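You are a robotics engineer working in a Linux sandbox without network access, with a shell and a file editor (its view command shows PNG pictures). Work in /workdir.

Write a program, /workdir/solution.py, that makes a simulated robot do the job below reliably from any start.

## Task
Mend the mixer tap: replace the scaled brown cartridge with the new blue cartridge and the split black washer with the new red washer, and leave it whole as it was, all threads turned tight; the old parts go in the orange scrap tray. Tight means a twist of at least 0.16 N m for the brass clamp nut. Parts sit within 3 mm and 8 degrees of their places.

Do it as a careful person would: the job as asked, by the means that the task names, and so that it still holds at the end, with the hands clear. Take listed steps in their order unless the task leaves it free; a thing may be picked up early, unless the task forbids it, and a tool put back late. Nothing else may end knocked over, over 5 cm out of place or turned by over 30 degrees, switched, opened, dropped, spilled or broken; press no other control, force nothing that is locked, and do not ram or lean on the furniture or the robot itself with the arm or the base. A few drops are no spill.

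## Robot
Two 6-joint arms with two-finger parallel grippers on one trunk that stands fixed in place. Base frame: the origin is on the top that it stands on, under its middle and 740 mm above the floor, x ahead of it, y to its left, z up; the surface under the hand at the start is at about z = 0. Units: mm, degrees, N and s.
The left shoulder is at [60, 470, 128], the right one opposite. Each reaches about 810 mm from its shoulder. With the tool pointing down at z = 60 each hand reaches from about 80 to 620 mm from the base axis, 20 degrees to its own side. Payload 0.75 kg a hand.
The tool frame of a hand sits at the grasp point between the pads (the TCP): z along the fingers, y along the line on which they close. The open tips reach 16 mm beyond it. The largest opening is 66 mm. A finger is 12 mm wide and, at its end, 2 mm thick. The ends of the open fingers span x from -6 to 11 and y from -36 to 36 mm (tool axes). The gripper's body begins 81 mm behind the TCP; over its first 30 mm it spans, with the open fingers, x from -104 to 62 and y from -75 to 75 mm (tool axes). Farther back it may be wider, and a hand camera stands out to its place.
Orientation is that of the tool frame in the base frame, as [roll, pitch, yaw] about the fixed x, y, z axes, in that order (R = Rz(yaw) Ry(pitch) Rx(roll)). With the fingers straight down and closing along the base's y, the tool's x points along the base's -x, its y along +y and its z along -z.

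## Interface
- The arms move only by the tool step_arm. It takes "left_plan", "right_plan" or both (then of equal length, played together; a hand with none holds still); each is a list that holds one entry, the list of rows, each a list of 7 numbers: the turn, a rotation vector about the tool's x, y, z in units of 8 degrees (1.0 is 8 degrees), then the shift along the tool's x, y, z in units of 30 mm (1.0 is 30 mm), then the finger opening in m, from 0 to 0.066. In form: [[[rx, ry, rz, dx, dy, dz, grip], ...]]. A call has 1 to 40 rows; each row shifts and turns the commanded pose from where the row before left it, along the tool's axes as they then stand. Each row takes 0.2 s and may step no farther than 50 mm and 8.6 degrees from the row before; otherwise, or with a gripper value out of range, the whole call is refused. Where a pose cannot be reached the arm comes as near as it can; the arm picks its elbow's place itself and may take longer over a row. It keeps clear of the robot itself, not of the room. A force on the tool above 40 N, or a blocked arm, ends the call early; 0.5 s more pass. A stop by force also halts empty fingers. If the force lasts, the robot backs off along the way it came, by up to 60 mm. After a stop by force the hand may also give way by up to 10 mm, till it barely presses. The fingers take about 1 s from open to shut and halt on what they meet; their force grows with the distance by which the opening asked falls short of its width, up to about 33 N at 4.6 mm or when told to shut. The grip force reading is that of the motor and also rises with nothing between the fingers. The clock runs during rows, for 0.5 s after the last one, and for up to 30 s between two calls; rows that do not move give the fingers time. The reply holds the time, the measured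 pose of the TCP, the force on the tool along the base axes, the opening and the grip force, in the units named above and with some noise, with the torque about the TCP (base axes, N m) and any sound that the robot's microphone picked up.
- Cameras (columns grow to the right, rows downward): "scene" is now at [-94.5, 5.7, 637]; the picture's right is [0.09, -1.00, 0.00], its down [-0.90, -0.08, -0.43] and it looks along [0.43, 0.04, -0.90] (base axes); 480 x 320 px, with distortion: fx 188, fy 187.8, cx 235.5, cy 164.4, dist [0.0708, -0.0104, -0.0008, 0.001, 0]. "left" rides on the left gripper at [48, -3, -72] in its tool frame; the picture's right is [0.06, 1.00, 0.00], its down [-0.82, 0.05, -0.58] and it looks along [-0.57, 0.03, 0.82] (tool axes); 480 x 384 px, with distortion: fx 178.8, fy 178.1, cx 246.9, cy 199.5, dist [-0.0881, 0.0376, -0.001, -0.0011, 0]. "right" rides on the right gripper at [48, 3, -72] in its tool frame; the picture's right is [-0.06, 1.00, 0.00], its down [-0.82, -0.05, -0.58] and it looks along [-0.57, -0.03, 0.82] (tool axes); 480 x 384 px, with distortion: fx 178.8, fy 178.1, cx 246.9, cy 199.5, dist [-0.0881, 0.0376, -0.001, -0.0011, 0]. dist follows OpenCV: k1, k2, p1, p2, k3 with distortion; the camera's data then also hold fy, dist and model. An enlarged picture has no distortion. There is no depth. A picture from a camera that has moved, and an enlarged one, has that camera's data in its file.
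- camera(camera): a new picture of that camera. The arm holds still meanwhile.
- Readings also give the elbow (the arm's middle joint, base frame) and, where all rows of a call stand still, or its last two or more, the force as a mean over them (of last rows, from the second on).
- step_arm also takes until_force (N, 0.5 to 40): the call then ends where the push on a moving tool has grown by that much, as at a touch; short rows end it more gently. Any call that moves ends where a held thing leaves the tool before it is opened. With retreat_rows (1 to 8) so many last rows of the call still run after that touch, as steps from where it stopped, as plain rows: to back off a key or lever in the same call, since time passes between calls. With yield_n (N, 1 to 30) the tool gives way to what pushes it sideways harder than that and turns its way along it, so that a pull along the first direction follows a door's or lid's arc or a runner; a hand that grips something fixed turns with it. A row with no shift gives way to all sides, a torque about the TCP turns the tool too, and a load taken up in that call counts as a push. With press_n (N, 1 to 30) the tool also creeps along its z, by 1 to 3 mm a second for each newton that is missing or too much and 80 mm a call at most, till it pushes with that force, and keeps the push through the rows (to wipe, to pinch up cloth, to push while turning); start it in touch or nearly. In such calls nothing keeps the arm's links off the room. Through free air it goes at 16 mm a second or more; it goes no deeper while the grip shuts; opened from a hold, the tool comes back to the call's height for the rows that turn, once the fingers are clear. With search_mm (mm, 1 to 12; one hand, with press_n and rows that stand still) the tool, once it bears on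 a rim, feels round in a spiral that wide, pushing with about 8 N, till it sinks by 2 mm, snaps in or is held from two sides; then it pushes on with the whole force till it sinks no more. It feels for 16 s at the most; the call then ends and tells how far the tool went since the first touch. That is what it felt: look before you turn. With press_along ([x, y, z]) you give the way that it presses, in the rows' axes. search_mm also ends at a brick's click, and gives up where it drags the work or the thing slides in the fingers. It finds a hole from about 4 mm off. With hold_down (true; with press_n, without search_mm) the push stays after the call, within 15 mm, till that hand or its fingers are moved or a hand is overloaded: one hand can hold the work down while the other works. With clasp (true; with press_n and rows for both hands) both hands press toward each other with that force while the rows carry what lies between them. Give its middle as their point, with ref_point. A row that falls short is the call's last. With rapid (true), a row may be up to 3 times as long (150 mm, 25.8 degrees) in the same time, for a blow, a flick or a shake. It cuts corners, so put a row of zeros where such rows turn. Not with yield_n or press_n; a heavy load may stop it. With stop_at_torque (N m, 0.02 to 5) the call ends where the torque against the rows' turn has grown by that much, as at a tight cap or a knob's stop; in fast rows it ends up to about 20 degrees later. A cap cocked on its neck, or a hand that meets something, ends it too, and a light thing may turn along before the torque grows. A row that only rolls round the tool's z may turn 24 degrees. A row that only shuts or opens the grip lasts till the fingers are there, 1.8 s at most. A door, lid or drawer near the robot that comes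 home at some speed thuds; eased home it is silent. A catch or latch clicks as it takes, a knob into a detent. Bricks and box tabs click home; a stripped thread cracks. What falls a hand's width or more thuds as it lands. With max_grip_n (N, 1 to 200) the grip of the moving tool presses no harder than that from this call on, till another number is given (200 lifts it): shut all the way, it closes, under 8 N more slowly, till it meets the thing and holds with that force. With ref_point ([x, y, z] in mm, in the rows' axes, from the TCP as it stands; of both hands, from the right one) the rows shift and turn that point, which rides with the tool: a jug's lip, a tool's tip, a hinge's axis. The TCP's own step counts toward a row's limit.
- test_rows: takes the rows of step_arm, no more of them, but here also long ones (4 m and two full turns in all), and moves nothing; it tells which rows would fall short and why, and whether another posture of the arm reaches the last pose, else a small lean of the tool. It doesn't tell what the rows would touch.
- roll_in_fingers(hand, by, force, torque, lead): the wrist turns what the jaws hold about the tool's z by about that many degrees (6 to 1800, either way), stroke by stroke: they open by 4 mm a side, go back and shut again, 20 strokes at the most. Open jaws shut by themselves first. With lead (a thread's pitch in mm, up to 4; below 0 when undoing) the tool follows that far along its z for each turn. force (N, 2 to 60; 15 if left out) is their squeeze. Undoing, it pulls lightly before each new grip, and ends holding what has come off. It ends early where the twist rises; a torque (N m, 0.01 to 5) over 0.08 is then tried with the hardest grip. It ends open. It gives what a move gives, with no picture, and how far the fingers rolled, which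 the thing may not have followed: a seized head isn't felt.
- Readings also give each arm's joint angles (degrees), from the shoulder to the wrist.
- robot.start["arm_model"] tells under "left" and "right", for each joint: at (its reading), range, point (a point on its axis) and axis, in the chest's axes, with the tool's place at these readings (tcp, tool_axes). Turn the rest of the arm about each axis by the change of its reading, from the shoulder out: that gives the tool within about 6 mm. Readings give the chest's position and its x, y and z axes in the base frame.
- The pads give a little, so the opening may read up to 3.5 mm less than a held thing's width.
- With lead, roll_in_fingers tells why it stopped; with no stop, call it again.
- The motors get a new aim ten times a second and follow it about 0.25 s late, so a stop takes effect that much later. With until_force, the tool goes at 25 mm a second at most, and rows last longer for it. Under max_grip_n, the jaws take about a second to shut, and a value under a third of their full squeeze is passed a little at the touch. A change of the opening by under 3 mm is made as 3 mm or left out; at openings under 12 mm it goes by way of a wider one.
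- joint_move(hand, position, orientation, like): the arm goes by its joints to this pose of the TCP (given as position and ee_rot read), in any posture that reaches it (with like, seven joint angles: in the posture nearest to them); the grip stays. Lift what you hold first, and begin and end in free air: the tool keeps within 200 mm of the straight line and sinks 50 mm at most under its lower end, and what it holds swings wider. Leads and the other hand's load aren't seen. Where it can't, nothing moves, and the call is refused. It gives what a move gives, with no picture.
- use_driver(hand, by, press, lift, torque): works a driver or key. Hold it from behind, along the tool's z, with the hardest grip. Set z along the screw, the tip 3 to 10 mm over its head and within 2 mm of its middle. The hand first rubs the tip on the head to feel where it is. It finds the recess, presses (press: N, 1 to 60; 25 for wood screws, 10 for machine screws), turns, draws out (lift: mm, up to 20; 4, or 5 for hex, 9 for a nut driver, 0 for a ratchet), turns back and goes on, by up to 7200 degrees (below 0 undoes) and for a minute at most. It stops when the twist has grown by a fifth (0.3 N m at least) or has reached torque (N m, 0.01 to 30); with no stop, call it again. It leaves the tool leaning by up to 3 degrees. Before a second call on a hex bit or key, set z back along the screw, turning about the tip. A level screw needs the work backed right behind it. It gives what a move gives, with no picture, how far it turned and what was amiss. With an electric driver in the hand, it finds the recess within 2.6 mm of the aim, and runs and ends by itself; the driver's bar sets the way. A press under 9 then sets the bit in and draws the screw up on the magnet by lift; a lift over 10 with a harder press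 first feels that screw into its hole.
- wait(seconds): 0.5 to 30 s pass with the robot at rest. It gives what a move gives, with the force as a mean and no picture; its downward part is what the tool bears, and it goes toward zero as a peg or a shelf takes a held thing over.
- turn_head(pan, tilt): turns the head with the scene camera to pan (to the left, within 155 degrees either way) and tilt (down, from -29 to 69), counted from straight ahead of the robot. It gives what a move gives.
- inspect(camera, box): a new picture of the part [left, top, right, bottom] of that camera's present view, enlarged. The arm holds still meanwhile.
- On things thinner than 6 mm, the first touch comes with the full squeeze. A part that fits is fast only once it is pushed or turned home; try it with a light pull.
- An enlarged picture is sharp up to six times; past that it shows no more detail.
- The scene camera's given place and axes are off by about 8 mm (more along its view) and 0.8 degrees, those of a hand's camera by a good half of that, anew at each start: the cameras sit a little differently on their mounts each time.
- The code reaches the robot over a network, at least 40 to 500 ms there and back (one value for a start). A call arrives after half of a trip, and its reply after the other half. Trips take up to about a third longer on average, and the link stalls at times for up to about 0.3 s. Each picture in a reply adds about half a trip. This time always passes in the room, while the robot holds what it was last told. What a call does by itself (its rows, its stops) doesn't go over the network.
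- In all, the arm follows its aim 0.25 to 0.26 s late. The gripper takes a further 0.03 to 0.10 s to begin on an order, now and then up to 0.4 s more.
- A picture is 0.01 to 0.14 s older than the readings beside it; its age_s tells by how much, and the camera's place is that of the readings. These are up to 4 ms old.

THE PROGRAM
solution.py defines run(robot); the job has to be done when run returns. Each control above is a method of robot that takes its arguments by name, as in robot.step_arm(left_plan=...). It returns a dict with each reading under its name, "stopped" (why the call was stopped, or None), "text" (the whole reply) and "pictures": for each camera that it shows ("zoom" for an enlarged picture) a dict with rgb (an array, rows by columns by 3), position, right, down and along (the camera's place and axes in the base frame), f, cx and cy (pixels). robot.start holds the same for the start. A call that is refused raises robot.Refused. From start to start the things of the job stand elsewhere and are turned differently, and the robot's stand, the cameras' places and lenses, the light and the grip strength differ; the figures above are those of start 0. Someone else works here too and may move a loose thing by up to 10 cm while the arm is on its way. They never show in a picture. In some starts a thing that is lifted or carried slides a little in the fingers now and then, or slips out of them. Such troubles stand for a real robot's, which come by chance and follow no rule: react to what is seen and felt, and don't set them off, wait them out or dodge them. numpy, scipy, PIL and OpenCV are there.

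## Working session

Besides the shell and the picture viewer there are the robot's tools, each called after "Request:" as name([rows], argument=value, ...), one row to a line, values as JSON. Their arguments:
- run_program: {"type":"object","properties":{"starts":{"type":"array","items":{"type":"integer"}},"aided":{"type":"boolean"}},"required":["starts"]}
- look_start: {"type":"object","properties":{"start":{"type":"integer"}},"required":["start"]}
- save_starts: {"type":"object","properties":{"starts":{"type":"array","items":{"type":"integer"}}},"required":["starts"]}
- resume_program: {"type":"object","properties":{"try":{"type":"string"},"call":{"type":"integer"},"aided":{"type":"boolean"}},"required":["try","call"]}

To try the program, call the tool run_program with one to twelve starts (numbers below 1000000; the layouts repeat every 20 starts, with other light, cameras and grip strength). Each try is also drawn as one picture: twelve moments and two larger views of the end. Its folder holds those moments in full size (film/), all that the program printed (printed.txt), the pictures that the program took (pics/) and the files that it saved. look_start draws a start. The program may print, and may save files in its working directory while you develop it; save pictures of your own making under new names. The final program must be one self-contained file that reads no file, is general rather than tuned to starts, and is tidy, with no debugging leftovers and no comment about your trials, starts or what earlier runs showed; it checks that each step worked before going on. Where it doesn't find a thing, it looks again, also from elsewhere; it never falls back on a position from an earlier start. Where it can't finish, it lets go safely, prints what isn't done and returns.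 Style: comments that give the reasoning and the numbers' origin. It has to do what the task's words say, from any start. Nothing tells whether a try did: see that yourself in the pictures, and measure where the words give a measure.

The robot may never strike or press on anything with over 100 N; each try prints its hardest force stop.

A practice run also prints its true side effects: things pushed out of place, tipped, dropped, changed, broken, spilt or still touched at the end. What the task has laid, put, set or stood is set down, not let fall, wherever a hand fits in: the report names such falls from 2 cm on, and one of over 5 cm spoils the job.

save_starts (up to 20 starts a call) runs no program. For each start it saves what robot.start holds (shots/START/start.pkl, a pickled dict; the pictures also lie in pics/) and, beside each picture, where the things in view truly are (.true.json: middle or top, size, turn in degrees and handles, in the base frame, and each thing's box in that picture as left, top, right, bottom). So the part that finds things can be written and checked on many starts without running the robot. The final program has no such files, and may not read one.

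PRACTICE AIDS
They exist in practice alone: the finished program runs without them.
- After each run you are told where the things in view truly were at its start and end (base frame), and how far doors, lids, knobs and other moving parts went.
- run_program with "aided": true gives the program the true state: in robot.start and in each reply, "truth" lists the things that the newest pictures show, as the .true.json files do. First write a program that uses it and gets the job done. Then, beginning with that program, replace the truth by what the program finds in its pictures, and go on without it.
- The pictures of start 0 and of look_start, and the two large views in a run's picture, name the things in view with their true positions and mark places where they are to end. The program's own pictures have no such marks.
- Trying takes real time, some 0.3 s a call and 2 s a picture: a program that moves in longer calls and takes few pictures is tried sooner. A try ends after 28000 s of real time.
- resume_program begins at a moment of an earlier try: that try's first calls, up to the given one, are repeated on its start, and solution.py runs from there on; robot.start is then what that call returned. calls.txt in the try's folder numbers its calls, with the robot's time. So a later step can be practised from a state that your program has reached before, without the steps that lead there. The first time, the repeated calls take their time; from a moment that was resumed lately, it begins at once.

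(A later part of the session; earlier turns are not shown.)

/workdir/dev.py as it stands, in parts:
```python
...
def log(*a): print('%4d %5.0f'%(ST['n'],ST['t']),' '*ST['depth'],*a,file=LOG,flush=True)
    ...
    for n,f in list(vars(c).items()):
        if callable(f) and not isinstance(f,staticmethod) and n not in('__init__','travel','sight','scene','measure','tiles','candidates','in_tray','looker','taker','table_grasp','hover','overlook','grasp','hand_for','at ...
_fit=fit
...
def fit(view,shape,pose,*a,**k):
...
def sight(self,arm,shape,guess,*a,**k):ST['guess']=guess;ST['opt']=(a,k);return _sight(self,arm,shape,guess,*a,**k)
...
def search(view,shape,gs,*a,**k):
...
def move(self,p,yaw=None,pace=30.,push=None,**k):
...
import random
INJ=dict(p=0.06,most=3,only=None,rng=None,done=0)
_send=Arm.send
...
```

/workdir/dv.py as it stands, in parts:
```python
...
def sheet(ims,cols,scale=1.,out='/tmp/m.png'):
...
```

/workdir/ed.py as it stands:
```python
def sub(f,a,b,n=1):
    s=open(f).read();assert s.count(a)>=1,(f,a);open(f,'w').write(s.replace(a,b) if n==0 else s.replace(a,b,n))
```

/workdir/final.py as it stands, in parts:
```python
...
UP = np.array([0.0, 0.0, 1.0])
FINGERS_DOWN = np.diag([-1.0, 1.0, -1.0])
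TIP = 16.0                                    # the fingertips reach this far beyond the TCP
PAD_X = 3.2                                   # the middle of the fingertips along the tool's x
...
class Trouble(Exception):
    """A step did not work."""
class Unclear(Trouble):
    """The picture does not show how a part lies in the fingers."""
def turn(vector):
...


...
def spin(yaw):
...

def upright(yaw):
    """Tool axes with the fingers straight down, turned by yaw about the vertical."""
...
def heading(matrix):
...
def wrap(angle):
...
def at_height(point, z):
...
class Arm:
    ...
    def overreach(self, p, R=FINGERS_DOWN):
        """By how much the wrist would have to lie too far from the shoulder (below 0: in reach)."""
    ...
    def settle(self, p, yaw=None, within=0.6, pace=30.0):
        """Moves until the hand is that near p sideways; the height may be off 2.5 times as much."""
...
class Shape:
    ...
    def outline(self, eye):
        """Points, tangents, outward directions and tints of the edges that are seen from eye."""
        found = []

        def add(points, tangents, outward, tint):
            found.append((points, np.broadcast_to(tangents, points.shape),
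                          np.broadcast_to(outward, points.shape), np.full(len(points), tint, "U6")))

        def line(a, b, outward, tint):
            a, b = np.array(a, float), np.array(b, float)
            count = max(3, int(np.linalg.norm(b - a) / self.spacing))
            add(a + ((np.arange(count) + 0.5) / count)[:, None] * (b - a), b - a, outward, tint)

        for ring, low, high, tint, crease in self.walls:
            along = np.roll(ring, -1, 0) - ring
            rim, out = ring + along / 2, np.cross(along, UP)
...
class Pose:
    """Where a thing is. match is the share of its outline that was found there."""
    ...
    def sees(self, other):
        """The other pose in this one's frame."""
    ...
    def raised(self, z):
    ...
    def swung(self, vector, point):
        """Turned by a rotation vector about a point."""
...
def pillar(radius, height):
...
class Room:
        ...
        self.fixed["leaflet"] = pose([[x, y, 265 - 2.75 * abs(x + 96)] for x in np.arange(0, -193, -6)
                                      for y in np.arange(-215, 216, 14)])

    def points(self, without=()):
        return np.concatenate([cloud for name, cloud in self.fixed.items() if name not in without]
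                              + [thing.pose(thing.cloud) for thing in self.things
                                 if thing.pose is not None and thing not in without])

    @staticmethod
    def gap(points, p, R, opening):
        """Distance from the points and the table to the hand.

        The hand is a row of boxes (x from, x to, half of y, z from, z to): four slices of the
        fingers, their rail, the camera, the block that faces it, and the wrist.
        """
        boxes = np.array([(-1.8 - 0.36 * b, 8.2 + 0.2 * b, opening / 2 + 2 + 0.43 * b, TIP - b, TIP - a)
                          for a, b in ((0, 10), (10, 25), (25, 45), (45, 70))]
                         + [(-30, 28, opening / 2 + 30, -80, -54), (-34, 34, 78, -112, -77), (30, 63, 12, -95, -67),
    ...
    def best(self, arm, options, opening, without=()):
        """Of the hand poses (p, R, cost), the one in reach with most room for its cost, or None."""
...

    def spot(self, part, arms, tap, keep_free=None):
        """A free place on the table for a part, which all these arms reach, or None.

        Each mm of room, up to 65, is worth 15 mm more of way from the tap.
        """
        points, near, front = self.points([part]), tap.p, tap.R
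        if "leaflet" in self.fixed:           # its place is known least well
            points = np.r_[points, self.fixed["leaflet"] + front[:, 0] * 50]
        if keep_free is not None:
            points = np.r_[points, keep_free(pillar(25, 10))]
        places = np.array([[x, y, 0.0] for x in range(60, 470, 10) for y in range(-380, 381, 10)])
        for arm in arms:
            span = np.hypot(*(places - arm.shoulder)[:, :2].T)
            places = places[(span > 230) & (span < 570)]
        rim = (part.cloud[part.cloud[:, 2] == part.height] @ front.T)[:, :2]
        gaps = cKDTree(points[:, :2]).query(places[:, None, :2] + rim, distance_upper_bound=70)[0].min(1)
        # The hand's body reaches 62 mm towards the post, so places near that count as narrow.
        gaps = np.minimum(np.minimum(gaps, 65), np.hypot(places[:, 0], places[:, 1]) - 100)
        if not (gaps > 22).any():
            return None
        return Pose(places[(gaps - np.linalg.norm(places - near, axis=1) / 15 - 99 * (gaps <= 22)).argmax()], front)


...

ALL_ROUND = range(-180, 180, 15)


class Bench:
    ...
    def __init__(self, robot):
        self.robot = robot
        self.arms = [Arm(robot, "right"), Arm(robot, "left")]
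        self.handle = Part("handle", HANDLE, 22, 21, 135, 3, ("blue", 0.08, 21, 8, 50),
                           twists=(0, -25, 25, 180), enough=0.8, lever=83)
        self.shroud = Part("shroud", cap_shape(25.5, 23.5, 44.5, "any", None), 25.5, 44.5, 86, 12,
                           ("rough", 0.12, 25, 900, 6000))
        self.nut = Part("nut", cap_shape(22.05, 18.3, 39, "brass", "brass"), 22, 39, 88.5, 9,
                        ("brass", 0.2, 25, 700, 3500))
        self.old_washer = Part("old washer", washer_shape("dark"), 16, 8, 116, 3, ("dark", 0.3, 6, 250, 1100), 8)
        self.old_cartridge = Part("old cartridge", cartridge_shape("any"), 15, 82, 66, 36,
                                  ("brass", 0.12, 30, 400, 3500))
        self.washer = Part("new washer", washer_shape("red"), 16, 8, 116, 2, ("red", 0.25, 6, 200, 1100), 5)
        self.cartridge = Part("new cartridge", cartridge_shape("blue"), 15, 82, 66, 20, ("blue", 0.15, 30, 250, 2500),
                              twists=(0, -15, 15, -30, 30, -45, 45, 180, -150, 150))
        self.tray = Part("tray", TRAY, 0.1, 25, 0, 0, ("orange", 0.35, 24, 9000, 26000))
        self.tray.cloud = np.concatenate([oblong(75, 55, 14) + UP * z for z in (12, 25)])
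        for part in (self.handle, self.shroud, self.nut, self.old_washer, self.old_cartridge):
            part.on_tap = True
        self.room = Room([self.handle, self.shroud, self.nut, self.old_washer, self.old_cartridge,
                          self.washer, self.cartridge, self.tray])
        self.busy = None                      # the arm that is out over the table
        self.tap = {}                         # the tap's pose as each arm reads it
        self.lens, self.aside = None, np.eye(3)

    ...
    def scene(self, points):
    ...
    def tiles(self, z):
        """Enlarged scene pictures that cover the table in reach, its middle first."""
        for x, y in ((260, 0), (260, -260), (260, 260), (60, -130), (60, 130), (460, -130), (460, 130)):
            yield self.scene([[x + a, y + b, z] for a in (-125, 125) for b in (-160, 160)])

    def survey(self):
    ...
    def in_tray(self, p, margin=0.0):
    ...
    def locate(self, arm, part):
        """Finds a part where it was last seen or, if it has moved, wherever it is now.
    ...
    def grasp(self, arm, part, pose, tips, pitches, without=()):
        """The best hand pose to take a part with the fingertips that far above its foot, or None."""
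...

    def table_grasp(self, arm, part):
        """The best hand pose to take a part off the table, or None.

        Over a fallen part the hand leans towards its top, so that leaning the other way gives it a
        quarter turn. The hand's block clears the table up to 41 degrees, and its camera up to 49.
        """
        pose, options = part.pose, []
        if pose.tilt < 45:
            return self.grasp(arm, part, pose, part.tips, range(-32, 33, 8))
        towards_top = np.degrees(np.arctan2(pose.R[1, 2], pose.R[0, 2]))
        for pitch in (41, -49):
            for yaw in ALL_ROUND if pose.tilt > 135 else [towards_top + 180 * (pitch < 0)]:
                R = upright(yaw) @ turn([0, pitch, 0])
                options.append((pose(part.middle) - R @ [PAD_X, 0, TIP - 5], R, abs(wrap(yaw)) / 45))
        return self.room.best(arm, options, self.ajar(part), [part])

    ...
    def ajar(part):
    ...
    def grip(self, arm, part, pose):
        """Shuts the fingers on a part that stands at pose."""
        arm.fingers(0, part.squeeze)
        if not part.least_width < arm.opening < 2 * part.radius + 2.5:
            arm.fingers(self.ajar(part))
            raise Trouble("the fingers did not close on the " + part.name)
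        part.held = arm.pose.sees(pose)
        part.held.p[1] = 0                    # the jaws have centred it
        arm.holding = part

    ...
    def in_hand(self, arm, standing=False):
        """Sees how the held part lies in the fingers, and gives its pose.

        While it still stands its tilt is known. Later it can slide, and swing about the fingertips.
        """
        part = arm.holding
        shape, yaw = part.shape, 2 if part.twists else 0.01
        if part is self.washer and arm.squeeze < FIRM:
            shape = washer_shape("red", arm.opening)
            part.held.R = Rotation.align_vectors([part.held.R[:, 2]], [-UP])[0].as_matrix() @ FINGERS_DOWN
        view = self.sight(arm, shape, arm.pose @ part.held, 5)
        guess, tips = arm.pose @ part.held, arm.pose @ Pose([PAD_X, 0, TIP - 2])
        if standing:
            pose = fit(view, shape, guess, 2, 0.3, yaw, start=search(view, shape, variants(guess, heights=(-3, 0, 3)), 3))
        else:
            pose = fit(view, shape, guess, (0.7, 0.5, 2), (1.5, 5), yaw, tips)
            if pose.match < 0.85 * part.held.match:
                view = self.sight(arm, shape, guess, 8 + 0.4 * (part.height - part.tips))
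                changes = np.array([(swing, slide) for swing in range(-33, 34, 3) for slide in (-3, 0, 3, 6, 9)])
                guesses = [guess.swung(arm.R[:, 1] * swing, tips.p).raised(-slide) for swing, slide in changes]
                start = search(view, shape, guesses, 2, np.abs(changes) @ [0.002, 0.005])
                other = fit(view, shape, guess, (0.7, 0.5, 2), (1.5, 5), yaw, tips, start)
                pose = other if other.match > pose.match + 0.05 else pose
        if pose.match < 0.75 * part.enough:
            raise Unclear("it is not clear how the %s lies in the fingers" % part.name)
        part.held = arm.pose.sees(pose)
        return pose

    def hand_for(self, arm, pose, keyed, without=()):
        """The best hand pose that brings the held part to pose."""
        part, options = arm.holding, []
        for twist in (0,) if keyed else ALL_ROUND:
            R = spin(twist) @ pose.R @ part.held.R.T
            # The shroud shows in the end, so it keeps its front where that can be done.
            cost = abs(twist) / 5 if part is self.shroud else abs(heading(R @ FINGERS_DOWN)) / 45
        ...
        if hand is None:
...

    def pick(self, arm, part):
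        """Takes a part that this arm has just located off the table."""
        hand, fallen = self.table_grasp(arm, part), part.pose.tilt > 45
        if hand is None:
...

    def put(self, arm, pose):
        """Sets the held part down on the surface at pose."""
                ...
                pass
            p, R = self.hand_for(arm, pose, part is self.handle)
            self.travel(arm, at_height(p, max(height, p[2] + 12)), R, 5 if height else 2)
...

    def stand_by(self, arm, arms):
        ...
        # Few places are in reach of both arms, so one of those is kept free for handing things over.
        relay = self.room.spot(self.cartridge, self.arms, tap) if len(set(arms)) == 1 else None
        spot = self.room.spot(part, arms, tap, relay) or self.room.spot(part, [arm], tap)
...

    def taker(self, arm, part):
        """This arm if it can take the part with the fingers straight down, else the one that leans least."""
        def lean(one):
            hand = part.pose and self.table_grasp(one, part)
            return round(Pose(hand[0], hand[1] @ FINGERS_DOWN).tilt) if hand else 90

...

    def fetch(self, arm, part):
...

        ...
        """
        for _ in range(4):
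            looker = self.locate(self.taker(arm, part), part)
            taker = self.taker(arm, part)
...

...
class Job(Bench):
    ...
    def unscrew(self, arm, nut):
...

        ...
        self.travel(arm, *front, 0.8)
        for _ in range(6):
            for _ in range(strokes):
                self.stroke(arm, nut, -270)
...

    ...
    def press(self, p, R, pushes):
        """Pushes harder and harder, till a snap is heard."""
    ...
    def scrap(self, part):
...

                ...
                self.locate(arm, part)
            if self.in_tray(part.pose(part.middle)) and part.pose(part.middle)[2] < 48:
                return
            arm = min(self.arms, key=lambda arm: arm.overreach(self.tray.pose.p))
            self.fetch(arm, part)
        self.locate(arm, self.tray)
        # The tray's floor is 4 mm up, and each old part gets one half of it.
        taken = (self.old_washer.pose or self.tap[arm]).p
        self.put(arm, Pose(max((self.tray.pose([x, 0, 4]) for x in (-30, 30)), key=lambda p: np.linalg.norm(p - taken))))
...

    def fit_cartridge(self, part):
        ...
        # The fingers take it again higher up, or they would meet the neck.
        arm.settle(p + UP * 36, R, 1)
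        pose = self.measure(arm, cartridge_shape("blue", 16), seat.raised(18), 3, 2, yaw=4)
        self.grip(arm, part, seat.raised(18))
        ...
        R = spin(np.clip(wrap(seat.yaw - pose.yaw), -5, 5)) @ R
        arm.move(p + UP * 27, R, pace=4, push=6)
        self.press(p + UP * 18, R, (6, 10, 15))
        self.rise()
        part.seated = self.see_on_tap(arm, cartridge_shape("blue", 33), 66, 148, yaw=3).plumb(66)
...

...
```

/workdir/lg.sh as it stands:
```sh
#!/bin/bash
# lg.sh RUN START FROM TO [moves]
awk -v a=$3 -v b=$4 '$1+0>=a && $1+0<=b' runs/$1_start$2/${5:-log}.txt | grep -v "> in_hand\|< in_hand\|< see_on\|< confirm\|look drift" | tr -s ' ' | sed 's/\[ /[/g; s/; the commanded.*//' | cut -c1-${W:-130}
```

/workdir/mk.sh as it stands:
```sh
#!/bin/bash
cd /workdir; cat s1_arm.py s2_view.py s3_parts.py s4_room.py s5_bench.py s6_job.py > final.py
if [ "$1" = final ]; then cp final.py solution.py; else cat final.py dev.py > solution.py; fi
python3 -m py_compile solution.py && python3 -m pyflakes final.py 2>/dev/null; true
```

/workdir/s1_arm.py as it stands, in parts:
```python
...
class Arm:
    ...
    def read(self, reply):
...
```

```bash
cd /workdir; export W=125; ./lg.sh 039 23 51 80 | grep -v "<\|!! [a-z_]* Trouble the handle slipped"; echo; ./lg.sh 039 22 632 660 | grep -v "<\|!! [a-z_]* Trouble the handle slipped"; echo;  ./lg.sh 039 21 466 498 | grep -v "<\|!! [a-z_]* Trouble the nut slipped"
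```

```text
 51 84 HEARD heard: thud
 51 84 !! INJECT handle [191.5 -251.1 38.7] park:handle/stand_by:/put:
 52 88 > free_hands
 54 94 > park handle
 54 94 > take_off r handle
 54 94 > locate r handle
 55 95 > confirm r handle P[191.5 -252.0 0.0] y0 t0.0 m0.00
 57 101 T mixer handle [204.0, -369.0, 11.0] y 161.0 t 180 [0.0, 21.0]
 68 121 T brass clamp nut [330.0, -50.0, 108.0] y -90.0 t 0 [89.0, 127.0]
 68 121 T scaled brown cartridge [328.0, -50.0, 107.0] y -90.0 t 1 [66.0, 148.0]
 69 121 > confirm r handle P[181.8 158.2 0.0] y0 t0.0 m0.00
 73 133 fit#8 s0.28 P[219.4 122.5 -0.6] y31 t0.0 m0.35 d [0.2 -2.1 -0.6] rot [-0.0 -0.0 -1.2]
 74 133 fit#9 s0.25 P[216.8 124.0 0.3] y12 t0.0 m0.38 d [0.1 -2.5 0.3] rot [0.0 0.0 2.1]
 74 133 > confirm l handle P[186.5 228.0 0.0] y0 t0.0 m0.00
 77 148 !! locate Trouble the handle is not in sight
 77 148 !! park Trouble the handle is not in sight
 77 148 > free_hands
 79 151 > park handle
 79 151 > take_off r handle
 79 151 > locate r handle
 79 151 > confirm r handle P[191.5 -252.0 0.0] y0 t0.0 m0.00

 632 926 !! INJECT handle [283.8 -47.7 178.9] fit_handle:handle/snap_on:handle/slide_on:handle
 633 929 > free_hands
 635 932 > fit_handle handle
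 635 932 > park handle
 635 932 > take_off r handle
 635 932 > seek_on_tap r handle
 638 935 T new blue cartridge [279.0, -50.0, 107.0] y -93.0 t 0 [66.0, 148.0]
 638 935 T mixer handle [3.0, -187.0, 11.0] y 47.0 t 180 [0.0, 21.0]
 638 935 fit#119 s0.45 P[279.5 -51.6 134.9] y177 t0.2 m0.35 d [0.7 -0.0 0.1] rot [0.2 0.1 -2.3]
 638 935 > locate r handle
 650 949 > confirm r handle P[326.6 -62.3 0.0] y180 t0.0 m-39.18
 652 955 > confirm l handle P[166.2 219.0 4.5] y0 t0.0 m0.00
 656 965 > confirm l handle P[173.7 288.6 4.5] y0 t0.0 m0.00
 658 967 !! locate Trouble the handle is not in sight
 658 967 !! park Trouble the handle is not in sight
 658 967 !! fit_handle Trouble the handle is not in sight
 658 967 > free_hands
 660 970 > fit_handle handle
 660 970 > park handle
 660 970 > take_off r handle
 660 970 > seek_on_tap r handle

 466 572 HEARD heard: thud, thud
 466 572 !! INJECT nut [331.3 -95.6 199.2] fit_nut:nut/slide_on:nut
 467 575 > free_hands
 469 577 > fit_nut nut
 469 577 > park nut
 469 577 > take_off r nut
 469 577 > seek_on_tap r nut
 474 581 fit#86 s0.54 P[332.7 -94.0 91.6] y-180 t19.8 m0.26 d [1.2 -0.4 -0.1] rot [0.7 -0.2 0.3]
 474 581 > locate r nut
 486 594 > confirm r nut P[234.6 100.1 -2.4] y0 t0.0 m0.00
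 490 600 fit#87 s0.20 P[261.8 85.5 -0.4] y-0 t0.0 m0.17 d [-0.6 0.1 -0.4] rot [0.0 0.0 -0.0]
 491 600 fit#88 s0.19 P[249.1 64.6 19.6] y120 t90.0 m0.16 d [-5.0 0.8 -2.4] rot [-0.0 -0.0 -0.4]
 491 600 fit#89 s0.16 P[249.3 64.4 18.5] y120 t90.0 m0.14 d [0.2 -0.2 -1.1] rot [-0.0 -0.0 0.1]
 492 600 fit#90 s0.20 P[260.0 88.7 41.3] y-32 t180.0 m0.13 d [-2.4 1.7 2.3] rot [0.0 -0.0 0.3]
 492 600 fit#91 s0.13 P[259.7 88.9 42.1] y-40 t180.0 m0.12 d [-0.3 0.2 0.8] rot [0.0 -0.0 0.2]
 492 600 > confirm r nut P[201.2 161.6 -2.4] y0 t0.0 m0.00
 495 603 fit#92 s0.18 P[206.1 189.1 0.2] y0 t0.0 m0.11 d [1.7 1.3 0.2] rot [-0.0 -0.0 0.0]
 496 603 fit#93 s0.31 P[218.6 171.0 23.4] y118 t90.0 m0.29 d [-2.1 -2.9 1.4] rot [-0.0 -0.0 -1.6]
 496 603 fit#94 s0.29 P[218.4 170.8 24.0] y118 t90.1 m0.31 d [-0.2 -0.2 0.6] rot [-0.0 -0.0 -0.0]
 497 603 fit#95 s0.20 P[204.7 189.5 39.2] y63 t180.0 m0.13 d [0.2 1.8 0.2] rot [-0.0 -0.0 -0.1]
 497 603 fit#96 s0.13 P[204.9 189.6 38.8] y-75 t180.0 m0.14 d [0.2 0.0 -0.4] rot [0.0 0.0 -0.1]
 497 603 !! locate Trouble the nut is not in sight
 497 603 !! park Trouble the nut is not in sight
 497 603 !! fit_nut Trouble the nut is not in sight
 497 603 > free_hands
```

```bash
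cd /workdir; cat > /tmp/falls.py <<'E'
import glob,re,sys
N={'handle':'mixer handle','shroud':'chrome shroud','nut':'brass clamp nut','old washer':'split black washer','new washer':'new red washer','old cartridge':'scaled brown cartridge','new cartridge':'new blue cartridge'}
for d in sorted(glob.glob('runs/%s_start*'%sys.argv[1])):
    L=open(d+'/log.txt').read().split('\n')
    for i,l in enumerate(L):
        m=re.search(r'INJECT ([a-z ]+) \[(.*?)\]',l)
        if m:
            t=next((x for x in L[i:] if ' T '+N[m.group(1)] in x),'')
            print(d[14:],l.split()[0],m.group(1),' '.join(m.group(2).split()),'->',t.split()[0] if t else '',t[t.find('['):])
E
python3 /tmp/falls.py 039; cat ov.py dv.py
```

```text
20 43 handle 234.9 -4.1 164.2 -> 46 [202.0, 2.0, 167.0] y -90.0 t 1 [156.0, 179.0]
20 170 old washer 163.3 274.4 205.9 -> 176 [155.0, 263.0, 8.0] y -74.0 t 0 [4.0, 12.0]
20 194 old cartridge 177.1 163.5 205.8 -> 199 [239.0, 178.0, 16.0] y -48.0 t 90 [-4.0, 35.0]
21 189 old washer 190.3 50.0 204.7 -> 197 [162.0, -38.0, 4.0] y 63.0 t 180 [0.0, 8.0]
21 433 nut 437.8 -348.1 203.7 -> 462 [440.0, -458.0, 19.0] y 151.0 t 180 [0.0, 39.0]
21 466 nut 331.3 -95.6 199.2 ->  
22 81 shroud 303.5 -291.0 133.0 -> 86 [299.0, -188.0, 22.0] y 91.0 t 180 [0.0, 45.0]
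22 365 new washer 222.5 -214.6 46.5 -> 371 [223.0, -214.0, 4.0] y 61.0 t 0 [0.0, 8.0]
22 632 handle 283.8 -47.7 178.9 -> 638 [3.0, -187.0, 11.0] y 47.0 t 180 [0.0, 21.0]
23 51 handle 191.5 -251.1 38.7 -> 57 [204.0, -369.0, 11.0] y 161.0 t 180 [0.0, 21.0]
24 76 shroud 302.7 249.2 204.8 -> 81 [304.0, 202.0, 22.0] y -90.0 t 0 [0.0, 45.0]
24 152 nut 334.3 355.7 48.5 -> 157 [328.0, 333.0, 19.0] y 178.0 t 0 [0.0, 39.0]
24 476 shroud 323.5 107.5 206.2 -> 486 [174.0, 258.0, 31.0] y 101.0 t 10 [2.0, 59.0]
25 299 new washer 371.6 -111.4 130.6 -> 305 [372.0, -113.0, 4.0] y -153.0 t 0 [0.0, 8.0]
25 378 nut 332.6 5.5 201.9 -> 385 [370.0, -102.0, 23.0] y 35.0 t 90 [-8.0, 53.0]
27 200 old cartridge 178.6 -55.9 205.7 -> 208 [179.0, -58.0, 133.0] y -94.0 t 14 [89.0, 176.0]
27 429 new cartridge 182.7 -51.4 147.6 -> 443 [180.0, -50.0, 108.0] y -93.0 t 2 [66.0, 149.0]
28 49 handle 330.7 -102.9 203.0 -> 56 [299.0, -100.0, 146.0] y -90.0 t 8 [127.0, 165.0]
28 248 old cartridge 204.6 0.9 65.9 -> 254 [204.0, 4.0, 41.0] y -86.0 t 0 [0.0, 82.0]
28 319 new cartridge 426.3 -177.0 196.0 -> 325 [327.0, -233.0, 14.0] y -35.0 t 90 [-8.0, 36.0]
29 184 old washer 160.8 -54.8 200.8 -> 191 [114.0, -70.0, 4.0] y -108.0 t 180 [0.0, 8.0]
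29 219 old washer 123.7 -66.9 135.6 -> 225 [116.0, -69.0, 4.0] y -111.0 t 180 [0.0, 8.0]
29 279 old cartridge 329.6 -54.0 149.4 -> 285 [327.0, -51.0, 116.0] y -89.0 t 3 [74.0, 158.0]
30 80 shroud 347.9 -272.8 48.6 -> 98 [351.0, -270.0, 22.0] y -90.0 t 0 [0.0, 45.0]
30 245 new cartridge 146.9 -45.4 56.7 -> 247 [143.0, -44.0, 42.0] y -92.0 t 0 [1.0, 83.0]
31 190 old washer 368.2 198.1 207.7 -> 215 [301.0, 159.0, 4.0] y 37.0 t 180 [0.0, 8.0]
31 222 old washer 393.9 230.1 201.4 -> 228 [391.0, 217.0, 8.0] y -158.0 t 180 [4.0, 12.0]
31 324 new cartridge 339.5 -105.0 199.6 -> 330 [432.0, -116.0, 15.0] y 6.0 t 90 [-5.0, 34.0]
# ov.py RUNDIR [filter|ids] : overlay sheet of recorded fits
from dv import *
def load(d):return pickle.load(open(d+'/rec.pkl','rb'))
def P(d):return Pose(d['p'],d['R'],d['match'])
def S(d):s=Shape();s.__dict__.update(d);return s
if __name__=='__main__':
    ims=[]
    for d in sorted(glob.glob('runs/'+sys.argv[1])):
        for k,r in enumerate(load(d)):
            a=sys.argv[2]
            if (a[0].isdigit() and any(int(x.split('-')[0])<=k<=int(x.split('-')[-1]) for x in a.split(','))) or (not a[0].isdigit() and __import__('re').search(a,r['path'])):
                ims.append(draw(mk(r['v']),S(r['shape']),P(r['pose']),text='%s #%d %.2f %s'%(d.split('start')[1],k,r['pose']['match'],r['path'].split('/')[-1][:22])))
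    cols=int(sys.argv[3]) if len(sys.argv)>3 else 6
    print(len(ims));sheet(ims[:30],cols,min(1,3.9/cols))
# offline helpers on top of the solution's sources
import glob,pickle,json,sys,os
exec(open('/workdir/s1_arm.py').read())
exec(open('/workdir/s2_view.py').read())
if os.path.exists('/workdir/s3_parts.py'):exec(open('/workdir/s3_parts.py').read())
np.set_printoptions(precision=2,suppress=True,linewidth=220,floatmode='fixed')
def mk(d):
    v=View(dict(rgb=d['rgb'],f=d['f'],cx=d['centre'][0],cy=d['centre'][1]),d['R'],d['p']);v.hand=d['hand'];return v
def scene(p): return View(p,camera_axes(p),np.array(p['position'],float))
def draw(v,shape=None,pose=None,gamma=.7,text='',k=1):
    im=np.uint8(np.clip((v.rgb/255)**gamma*255,0,255))
    if k!=1:im=cv2.resize(im,None,fx=k,fy=k,interpolation=cv2.INTER_CUBIC)
    im=np.ascontiguousarray(im)
    if shape is not None:
        for s,p in zip(*((shape,pose) if isinstance(shape,list) else ([shape],[pose]))):
            _,px,n,t=visible_edges(v,s,p)
            for u,tt in zip(px,t):cv2.circle(im,tuple(np.round(((u+.5)*k-.5)*8).astype(int)),6,(255,255,0) if tt=='any' else (0,255,0),-1,cv2.LINE_AA,3)
    if text:cv2.putText(im,text,(3,16),0,.55,(0,255,255),1,cv2.LINE_AA)
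    return im
def sheet(ims,cols,scale=1.,out='/tmp/m.png'):
    h=max(i.shape[0] for i in ims);w=max(i.shape[1] for i in ims);M=np.zeros((h*((len(ims)+cols-1)//cols),w*cols,3),np.uint8)
    for k,i in enumerate(ims):M[k//cols*h:k//cols*h+i.shape[0],k%cols*w:k%cols*w+i.shape[1]]=i
    cv2.imwrite(out,cv2.resize(M,None,fx=scale,fy=scale,interpolation=cv2.INTER_AREA)[...,::-1])
```

```bash
cd /workdir; export W=125; F='<\|!! [a-z_]* Trouble the .* slipped\|> take_off\|> park\|> free_h'; ./lg.sh 039 27 429 497 | grep -v "$F"; echo; ./lg.sh 039 27 200 256 | grep -v "$F\|push"
```

```text
 429 527 !! INJECT new cartridge [182.7 -51.4 147.6] fit_cartridge:new cartridge/slide_on:new cartridge
 439 539 lined 11 [0.3 0.5 2.1]
 440 540 push 2 to [184.4 -50.9 131.9] err [-0.0 0.5 -2.5] F [-2.9 1.3 10.9] op 28.4
 441 542 push 5 to [184.4 -50.9 126.9] err [-0.4 0.1 -3.5] F [-1.5 2.4 15.0] op 28.4
 442 543 push 6 to [184.4 -50.9 120.9] err [-0.4 0.5 2.2] F [-2.3 -1.9 22.8] op 28.4
 443 543 T new blue cartridge [180.0, -50.0, 108.0] y -93.0 t 2 [66.0, 149.0]
 443 543 fit#94 s0.69 P[183.5 -49.4 88.8] y-180 t5.1 m0.27 d [3.0 0.1 1.7] rot [-0.2 -4.9 0.0]
 444 543 fit#95 s0.69 P[184.2 -49.8 83.2] y-179 t10.2 m0.36 d [3.6 -0.6 -4.1] rot [-1.7 -10.0 0.3]
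 446 546 T new blue cartridge [180.0, -50.0, 119.0] y -93.0 t 2 [78.0, 161.0]
 446 546 fit#96 s0.36 P[183.3 -51.3 91.5] y-180 t7.8 m0.36 d [-1.0 -0.3 -3.4] rot [0.3 2.1 -0.4]
 466 567 lined 20 [5.2 -1.2 4.7]
 467 569 push 2 to [187.7 -51.1 138.8] err [14.2 -4.4 3.5] F [7.0 -6.3 24.4] op 28.6
 468 570 push 2 to [187.7 -51.1 138.8] err [15.4 -4.7 2.7] F [5.5 -13.6 19.5] op 28.6
 469 570 T new blue cartridge [195.0, -54.0, 130.0] y -93.0 t 38 [86.0, 175.0]
 469 570 fit#97 s0.36 P[193.5 -52.3 98.2] y179 t5.4 m0.27 d [-3.6 2.3 -0.3] rot [3.0 5.4 0.1]
 470 570 T new blue cartridge [196.0, -54.0, 130.0] y -93.0 t 39 [86.0, 175.0]
 470 570 fit#98 s0.36 P[196.2 -53.4 99.0] y179 t2.5 m0.30 d [-1.1 1.1 0.5] rot [1.9 2.5 0.3]
 470 570 !! in_hand Unclear it is not clear how the new cartridge lies in the fingers
 470 570 !! slide_on Unclear it is not clear how the new cartridge lies in the fingers
 470 570 !! fit_cartridge Unclear it is not clear how the new cartridge lies in the fingers
 470 570 > stand_by r (r)
 470 570 > put r P[60.0 -160.0 0.0] y-180 t0.0 m0.00
 471 570 T new blue cartridge [196.0, -55.0, 130.0] y -94.0 t 39 [86.0, 174.0]
 471 570 fit#99 s0.36 P[194.7 -52.3 98.0] y179 t5.0 m0.30 d [-2.7 2.2 -0.4] rot [3.2 4.7 0.1]
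 474 574 T new blue cartridge [61.0, -161.0, 203.0] y -77.0 t 35 [158.0, 248.0]
 474 574 fit#100 s0.30 P[61.6 -159.4 170.6] y-165 t1.7 m0.34 d [-0.8 -0.4 0.2] rot [-0.1 0.7 0.3]
 478 580 push 0 to [66.7 -159.2 49.6] err [0.1 -0.3 3.6] F [-0.6 -7.0 12.3] op 28.6
 481 584 > fit_cartridge new cartridge
 481 584 > see_on_tap r 0 98
 487 591 T new blue cartridge [73.0, -163.0, 16.0] y -87.0 t 90 [-4.0, 36.0]
 487 591 fit#101 s0.99 P[180.4 -50.6 1.0] y-180 t0.1 m1.00 d [-0.5 -0.5 0.7] rot [-0.1 0.0 0.0]
 487 591 > fetch r new cartridge
 487 591 > locate r new cartridge
 487 591 > confirm r new cartridge P[60.0 -160.1 9.6] y-165 t0.0 m0.00
 490 594 fit#102 s0.53 P[48.7 -166.7 8.0] y-165 t0.1 m0.25 d [-11.3 -6.6 -1.6] rot [0.1 -0.1 0.0]
 492 596 > confirm r new cartridge P[52.3 -164.4 0.0] y-180 t0.0 m1319.46
 495 597 fit#103 s0.40 P[49.5 -166.4 0.8] y-180 t0.7 m0.23 d [0.4 -0.4 0.8] rot [0.7 -0.0 0.0]
 496 597 fit#104 s0.67 P[35.2 -166.9 12.6] y3 t89.8 m0.79 d [0.2 -2.5 -2.4] rot [0.0 -0.2 2.8]
 496 597 fit#105 s0.79 P[35.2 -166.9 12.3] y3 t89.6 m0.79 d [0.0 -0.0 -0.3] rot [0.0 -0.2 0.0]
 496 597 > pick r new cartridge
 496 597 !! pick Trouble there is no room to take the new cartridge
 496 597 !! fetch Trouble there is no room to take the new cartridge
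 496 597 !! fit_cartridge Trouble there is no room to take the new cartridge

 200 287 !! INJECT old cartridge [178.6 -55.9 205.7] scrap:old cartridge/locate:tray/confirm:tray
 203 293 > scrap old cartridge
 203 293 > seek_on_tap l old cartridge
 208 297 T scaled brown cartridge [179.0, -58.0, 133.0] y -94.0 t 14 [89.0, 176.0]
 208 297 fit#24 s0.76 P[177.5 -52.7 96.3] y176 t12.4 m0.69 d [3.1 3.0 0.0] rot [2.3 -1.0 -4.1]
 212 301 fit#25 s0.66 P[176.8 -52.1 94.4] y176 t13.0 m0.95 d [-0.8 0.7 -2.0] rot [0.8 1.7 -0.1]
 218 308 shut l 30.9 at [179.9 -60.8 145.9] yaw -0
 219 308 fit#26 s0.95 P[176.5 -60.5 95.9] y176 t11.2 m0.21 d [-0.3 0.3 1.5] rot [-1.8 0.4 -0.0]
 220 308 fit#27 s0.95 P[165.6 -60.5 100.6] y174 t21.0 m0.24 d [-11.1 0.1 5.9] rot [-1.0 17.5 0.0]
 220 308 !! in_hand Unclear it is not clear how the old cartridge lies in the fingers
 220 308 !! take_off Unclear it is not clear how the old cartridge lies in the fingers
 220 308 !! scrap Unclear it is not clear how the old cartridge lies in the fingers
 223 314 > scrap old cartridge
 223 314 > seek_on_tap l old cartridge
 227 318 T scaled brown cartridge [179.0, -58.0, 133.0] y -94.0 t 13 [89.0, 176.0]
 227 318 fit#28 s0.77 P[178.1 -52.5 91.4] y176 t11.8 m0.81 d [1.1 2.1 1.0] rot [1.8 0.3 -4.4]
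 232 322 fit#29 s0.70 P[176.3 -51.6 92.6] y175 t12.4 m0.96 d [-1.8 0.9 1.2] rot [0.6 1.3 -0.8]
 240 332 shut l 30.9 at [179.4 -59.4 145.6] yaw 0
 241 332 T scaled brown cartridge [179.0, -57.0, 133.0] y -94.0 t 12 [89.0, 176.0]
 241 332 fit#30 s0.96 P[175.7 -59.2 94.9] y175 t13.2 m0.16 d [-0.6 0.6 2.2] rot [0.7 1.4 -0.1]
 242 332 fit#31 s0.96 P[193.0 -59.2 99.8] y178 t26.2 m0.32 d [16.8 0.8 7.0] rot [0.6 -23.5 0.2]
 242 332 > pull l 106
 244 336 > locate l tray
 244 336 > confirm l tray P[191.9 213.5 1.9] y55 t0.0 m0.88
 247 340 T scaled brown cartridge [191.0, 218.0, 192.0] y -94.0 t 6 [149.0, 234.0]
 247 340 fit#32 s0.82 P[191.6 213.9 1.8] y55 t0.1 m0.76 d [-0.2 0.4 -0.0] rot [-0.0 -0.0 -0.0]
 247 340 > put l P[174.4 189.4 5.8] y0 t0.0 m0.00
 248 340 fit#33 s0.32 P[207.3 217.4 160.7] y177 t26.3 m0.28 d [-0.8 1.7 0.6] rot [0.9 0.3 -0.0]
 248 340 !! in_hand Unclear it is not clear how the old cartridge lies in the fingers
 250 342 T scaled brown cartridge [170.0, 198.0, 194.0] y -91.0 t 24 [149.0, 240.0]
 250 342 fit#34 s0.32 P[172.7 190.2 157.8] y179 t1.8 m0.27 d [-0.9 0.9 -0.1] rot [1.0 0.8 -0.5]
 251 342 fit#35 s0.32 P[172.7 188.7 157.4] y180 t1.1 m0.29 d [-0.7 -0.3 -0.7] rot [-0.4 0.5 0.0]
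 251 342 !! in_hand Unclear it is not clear how the old cartridge lies in the fingers
```

```bash
cd /workdir; ls runs/039_start23/pics | grep png | sed -n '18,45p' | tr '\n' ' '; python3 - <<'E'
import glob,re,numpy as np,collections
M=collections.defaultdict(list)
for d in glob.glob('runs/03[67]_start*'):
    cur=None
    for l in open(d+'/log.txt'):
        m=re.search(r'< in_hand .* m([\d.]+)',l)
        p=re.search(r'> (?:pick|take_off) \w (.*)$',l)
        if p:cur=p.group(1).strip()
        if m:M[cur].append(float(m.group(1)))
for k,v in M.items():print(k,len(v),np.percentile(v,[0,2,5,25,50]).round(2))
E
```

```text
055_zoom.png 059_zoom.png 063_zoom.png 073_zoom.png 076_zoom.png 079_zoom.png 082_zoom.png 083_zoom.png 084_zoom.png 085_zoom.png 086_zoom.png 087_zoom.png 088_zoom.png 092_zoom.png 093_zoom.png 094_zoom.png 098_zoom.png 105_zoom.png 107_zoom.png 110_zoom.png 112_zoom.png 113_zoom.png 114_zoom.png 115_zoom.png 116_zoom.png 118_zoom.png 119_zoom.png 122_zoom.png handle 170 [1. 1. 1. 1. 1.]
shroud 176 [0.66 0.68 0.71 0.79 0.84]
nut 176 [0.64 0.68 0.7  0.78 0.82]
old washer 113 [0.35 0.36 0.39 0.47 0.64]
old cartridge 115 [0.44 0.57 0.64 0.71 0.79]
new cartridge 108 [0.48 0.52 0.59 0.64 0.69]
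new washer 215 [0.61 0.69 0.74 0.87 0.91]
```

```bash
cd /workdir; cat > sh.py <<'E'
# sh.py DIR cols scale names...
import sys,cv2,numpy as np
from dv import sheet
ims=[]
for n in sys.argv[4:]:
    im=cv2.imread('runs/%s/pics/%s_zoom.png'%(sys.argv[1],n))[...,::-1].copy();cv2.putText(im,n,(3,16),0,.55,(0,255,255),1);ims.append(im)
sheet(ims,int(sys.argv[2]),float(sys.argv[3]))
E
python3 sh.py 039_start23 3 1 055 059 063 2>&1 | tail -1; ls runs/039_start23/pics | grep png | tr '\n' ' ' | cut -c1-400
```

```text
000_left.png 000_right.png 000_scene.png 005_scene.png 006_zoom.png 008_zoom.png 012_zoom.png 014_zoom.png 017_zoom.png 020_zoom.png 023_zoom.png 029_zoom.png 032_zoom.png 034_zoom.png 038_zoom.png 042_zoom.png 049_zoom.png 055_zoom.png 059_zoom.png 063_zoom.png 073_zoom.png 076_zoom.png 079_zoom.png 082_zoom.png 083_zoom.png 084_zoom.png 085_zoom.png 086_zoom.png 087_zoom.png 088_zoom.png 092_zoo
```

View /tmp/m.png

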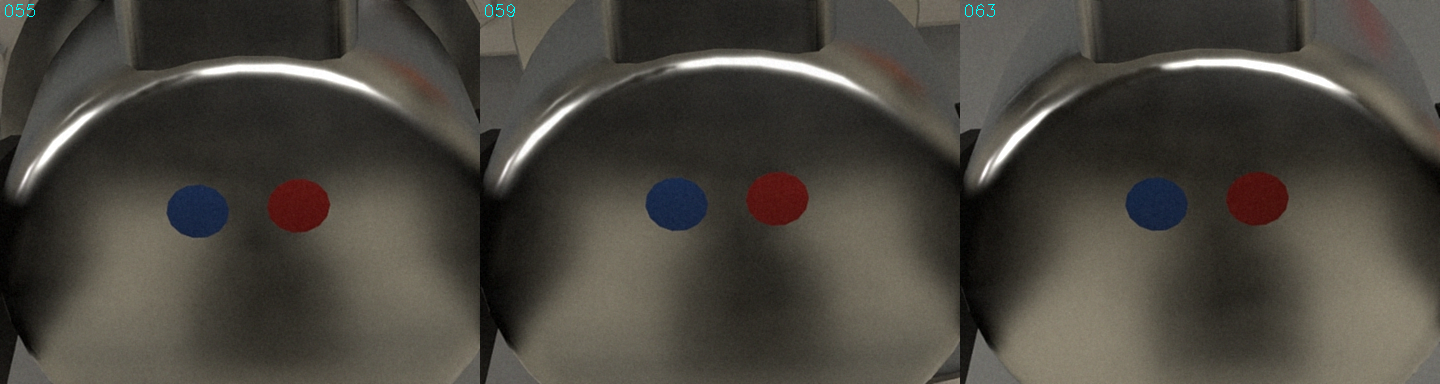

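```bash
cd /workdir; python3 sh.py 039_start23 4 0.8 073 076 079 082 083 084 085 086
```

```text
(no output)
```

View /tmp/m.png

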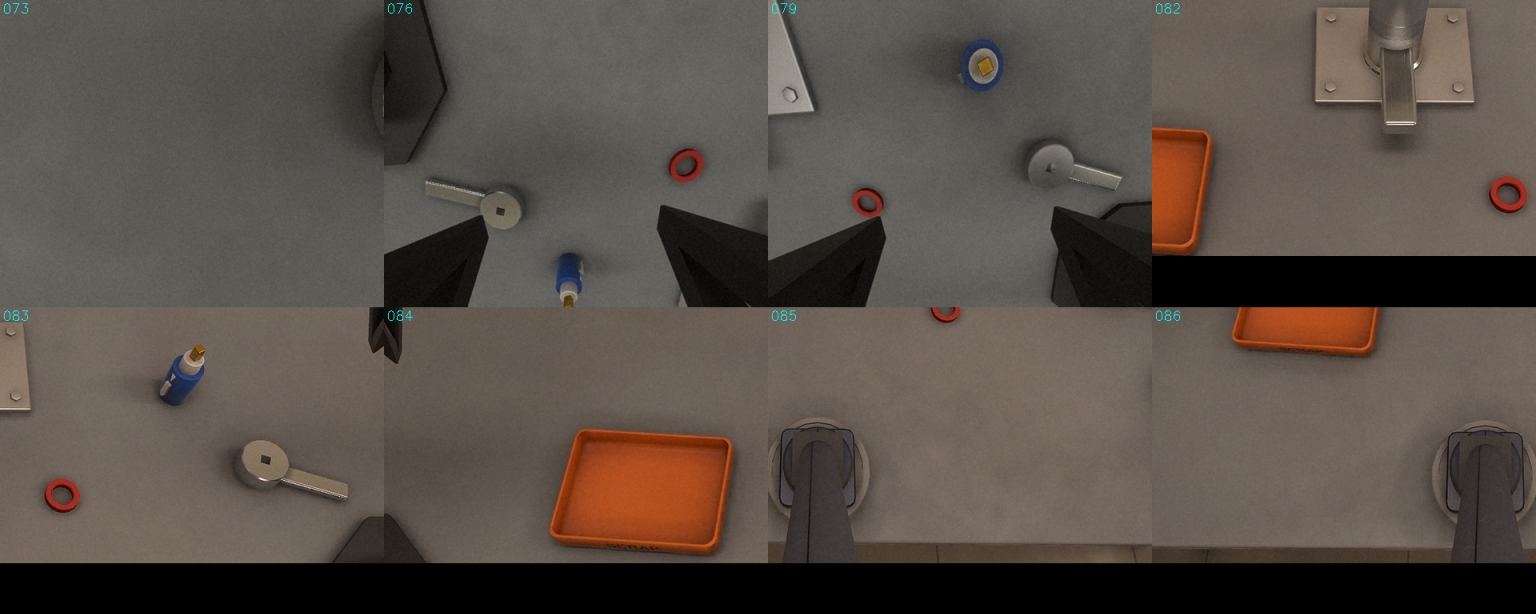

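```bash
cd /workdir; mkdir -p old/v039; cp s[1-6]_*.py dev.py old/v039/; python3 - <<'E'
from ed import sub
# --- room: several free places
sub('s4_room.py','''    def spot(self, part, arms, tap, keep_free=None):
        """A free place on the table for a part, which all these arms reach, or None.
''','''    def spots(self, part, arms, tap, keep_free=()):
        """Free places on the table for a part, which all these arms reach, the best first.
''')
sub('s4_room.py','''        if keep_free is not None:
            points = np.r_[points, keep_free(pillar(25, 10))]
''','''        points = np.concatenate([points] + [place(pillar(25, 10)) for place in keep_free])
''')
sub('s4_room.py','''        if not (gaps > 22).any():
            return None
        return Pose(places[(gaps - np.linalg.norm(places - near, axis=1) / 15 - 99 * (gaps <= 22)).argmax()], front)
''','''        found = []
        for k in np.argsort(np.linalg.norm(places - near, axis=1) / 15 - gaps):
            if gaps[k] > 22 and all(np.linalg.norm(places[k] - spot.p) > 45 for spot in found):
                found.append(Pose(places[k], front))
        return found[:8]
''')
s=open('s5_bench.py').read()
def cut(s,a,b,new):
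    i=s.index(a);j=s.index(b,i);return s[:i]+new+s[j:]
s=cut(s,'    def table_grasp(','    @staticmethod\n    def ajar','''    def table_grasp(self, arm, part, pose, turning=False):
        """The best hand pose to take a part off the table at pose, or None.

        Over a fallen part the hand leans towards its top, so that leaning the other way gives it a
        quarter turn. The hand's block clears the table up to 41 degrees, and its camera up to 49.
        Unless it has to be turning, a grip that only serves to move the part will do as well.
        """
        if pose.tilt < 45:
            return self.grasp(arm, part, pose, part.tips, range(-32, 33, 8))
        towards_top, options = np.degrees(np.arctan2(pose.R[1, 2], pose.R[0, 2])), []
        leans = [(41, 0), (-49, 180)]
        if not turning and pose.tilt < 135:
            leans += [(pitch, side) for pitch in (0, -15, 15, -30, 30) for side in (0, 180)]
        for pitch, side in leans:
            for yaw in ALL_ROUND if pose.tilt > 135 else [towards_top + side]:
                R = upright(yaw) @ turn([0, pitch, 0])
                cost = abs(wrap(yaw)) / 45 + (0 if abs(pitch) > 40 else 30 + abs(pitch) / 5)
                options.append((pose(part.middle) - R @ [PAD_X, 0, TIP - 5], R, cost))
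        return self.room.best(arm, options, self.ajar(part), [part])

''')
s=s.replace('''        part.held.p[1] = 0                    # the jaws have centred it
''','''        pinched = part.held(UP * part.held.sees(PINCH).p[2])
        part.held.p[1] -= pinched[1]          # the jaws have centred it
''')
s=s.replace("arm.pose @ Pose([PAD_X, 0, TIP - 2])","arm.pose @ PINCH")
s=s.replace("ALL_ROUND = range(-180, 180, 15)\n","ALL_ROUND = range(-180, 180, 15)\nPINCH = Pose([PAD_X, 0, TIP - 2])             # where the fingertips bear on a part, in the tool frame\n")
s=cut(s,'            if pose.match < 0.85 * part.held.match:','        part.held = arm.pose.sees(pose)\n        return pose','''            if pose.match < max(0.85 * part.held.match, part.enough + 0.1):
                # The flat pads keep its axis square to the line on which they close.
                guess = guess.swung(-arm.R[:, 0] * np.degrees(np.arcsin(part.held.R[1, 2])), tips.p)
                view = self.sight(arm, shape, guess, 8 + 0.5 * (part.height - part.tips))
                changes = np.array([(swing, slide) for swing in range(-42, 43, 3)
                                    for slide in range(-3, min(part.height - part.tips, 26), 3)])
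                guesses = [guess.swung(arm.R[:, 1] * swing, tips.p).raised(-slide) for swing, slide in changes]
                start = search(view, shape, guesses, 2, np.abs(changes) @ [0.002, 0.005])
                other = fit(view, shape, guess, (0.7, 0.5, 2), (1.5, 5), yaw, tips, start)
                pose = other if other.match > pose.match + 0.05 else pose
        if pose.match < part.enough:
            raise Unclear("it is not clear how the %s lies in the fingers" % part.name)
''')
s=cut(s,'    def hand_for(','    def pick(','''    def way_to(self, arm, pose, keyed, without=()):
        """The best hand pose that brings the held part to pose, or None."""
        part, options = arm.holding, []
        for twist in (0,) if keyed else ALL_ROUND:
            R = spin(twist) @ pose.R @ part.held.R.T
            # The shroud shows in the end, so it keeps its front where that can be done.
            cost = abs(twist) / 5 if part is self.shroud else abs(heading(R @ FINGERS_DOWN)) / 45
            options.append((pose.p - R @ part.held.p, R, cost))
        return self.room.best(arm, options, self.ajar(part), [part, *without])

    def hand_for(self, arm, pose, keyed, without=()):
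        hand = self.way_to(arm, pose, keyed, without)
        if hand is None:
            raise Trouble("the hand cannot bring the %s to its place" % arm.holding.name)
        return hand

''')
s=s.replace("self.table_grasp(arm, part), part.pose.tilt","self.table_grasp(arm, part, part.pose), part.pose.tilt")
s=s.replace("part.pose and self.table_grasp(one, part)","part.pose and self.table_grasp(one, part, part.pose)")
s=s.replace("self.hand_for(arm, pose, part is self.handle)","self.hand_for(arm, pose, part is self.handle or pose.tilt > 45)")
s=cut(s,'        relay = self.room.spot(','    def taker(','''        relay = self.room.spots(self.cartridge, self.arms, tap)[:1] if len(set(arms)) == 1 else []
        spots = self.room.spots(part, arms, tap, relay) + self.room.spots(part, [arm], tap)
        for spot in spots:
            if self.way_to(arm, spot, part is self.handle):
                return self.put(arm, spot)
        # One that cannot be stood up yet is laid on its side, where the next grip can turn it.
        x, _, z = part.held.R[:, 2]
        for spot in spots if part.height > 30 else ():
            for yaw in sorted(ALL_ROUND, key=abs):
                R = upright(yaw) @ turn([0, np.degrees(np.arctan(z / x)), 0]) @ part.held.R
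                pose = Pose(spot.p + UP * part.radius - R @ part.middle, R)
                if self.way_to(arm, pose, True) and self.table_grasp(arm, part, pose, True):
                    return self.put(arm, pose)
        raise Trouble("there is no free place for the " + part.name)

''')
s=s.replace('''        for _ in range(4):
            looker = self.locate(''','''        for _ in range(6):
            looker = self.locate(''')
s=s.replace('''        for x, y in ((260, 0), (260, -260), (260, 260), (60, -130), (60, 130), (460, -130), (460, 130)):
            yield self.scene([[x + a, y + b, z] for a in (-125, 125) for b in (-160, 160)])
''','''        for x in (260, 60, 460):
            for y in (0, -290, 290):
                yield self.scene([[x + a, y + b, z] for a in (-125, 125) for b in (-175, 175)])
''')
s=s.replace('''("dark", 0.3, 6, 250, 1100), 8)''','''("dark", 0.3, 6, 250, 1100), 8,
                               enough=0.3)''')
open('s5_bench.py','w').write(s)
sub('s6_job.py','''            if self.in_tray(part.pose(part.middle)) and part.pose(part.middle)[2] < 48:
                return
            arm = min(self.arms, key=lambda arm: arm.overreach(self.tray.pose.p))
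''','''            arm = min(self.arms, key=lambda arm: arm.overreach(self.tray.pose.p))
            # One that has fallen into the tray is set down properly as well, if a hand fits in.
            if self.in_tray(part.pose(part.middle)) and not self.table_grasp(arm, part, part.pose):
                return
''')
sub('s6_job.py','''        arm.settle(p + UP * 36, R, 1)
''','''        p = at_height(p, seat.p[2] + 38 + TIP)
        arm.settle(p + UP * 18, R, 1)
''')
sub('s6_job.py','''        arm.move(p + UP * 27, R, pace=4, push=6)
        self.press(p + UP * 18, R, (6, 10, 15))
''','''        arm.move(p + UP * 9, R, pace=4, push=6)
        self.press(p, R, (6, 10, 15))
''')
sub('dev.py',"'hand_for',","'hand_for','way_to',")
E
./mk.sh; grep -n "\.spot(" s*.py; python3 - <<'E'
import sys; sys.path.insert(0,'/workdir')
from final import *
# sign check of straightening
R=upright(30); part=turn(R[:,0]*12)@spin(50)
held=R.T@part
g=Pose([0,0,0],part).swung(-R[:,0]*np.degrees(np.arcsin(held[1,2])),np.zeros(3));print((R.T@g.R)[:,2], held[:,2])
E
```

```text
[-1.38894652e-17  2.90337618e-17 -1.00000000e+00] [-3.88262722e-18  2.07911691e-01 -9.78147601e-01]
```

```bash
cd /workdir; sed -i "s/only=None/only=('shroud','nut','old cartridge','new cartridge')/; s/INJ=dict(p=0.06,most=3/INJ=dict(p=0.10,most=3/" dev.py; ./mk.sh; grep -n "INJ=" dev.py
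```

```text
72:INJ=dict(p=0.10,most=3,only=('shroud','nut','old cartridge','new cartridge'),rng=None,done=0)
```

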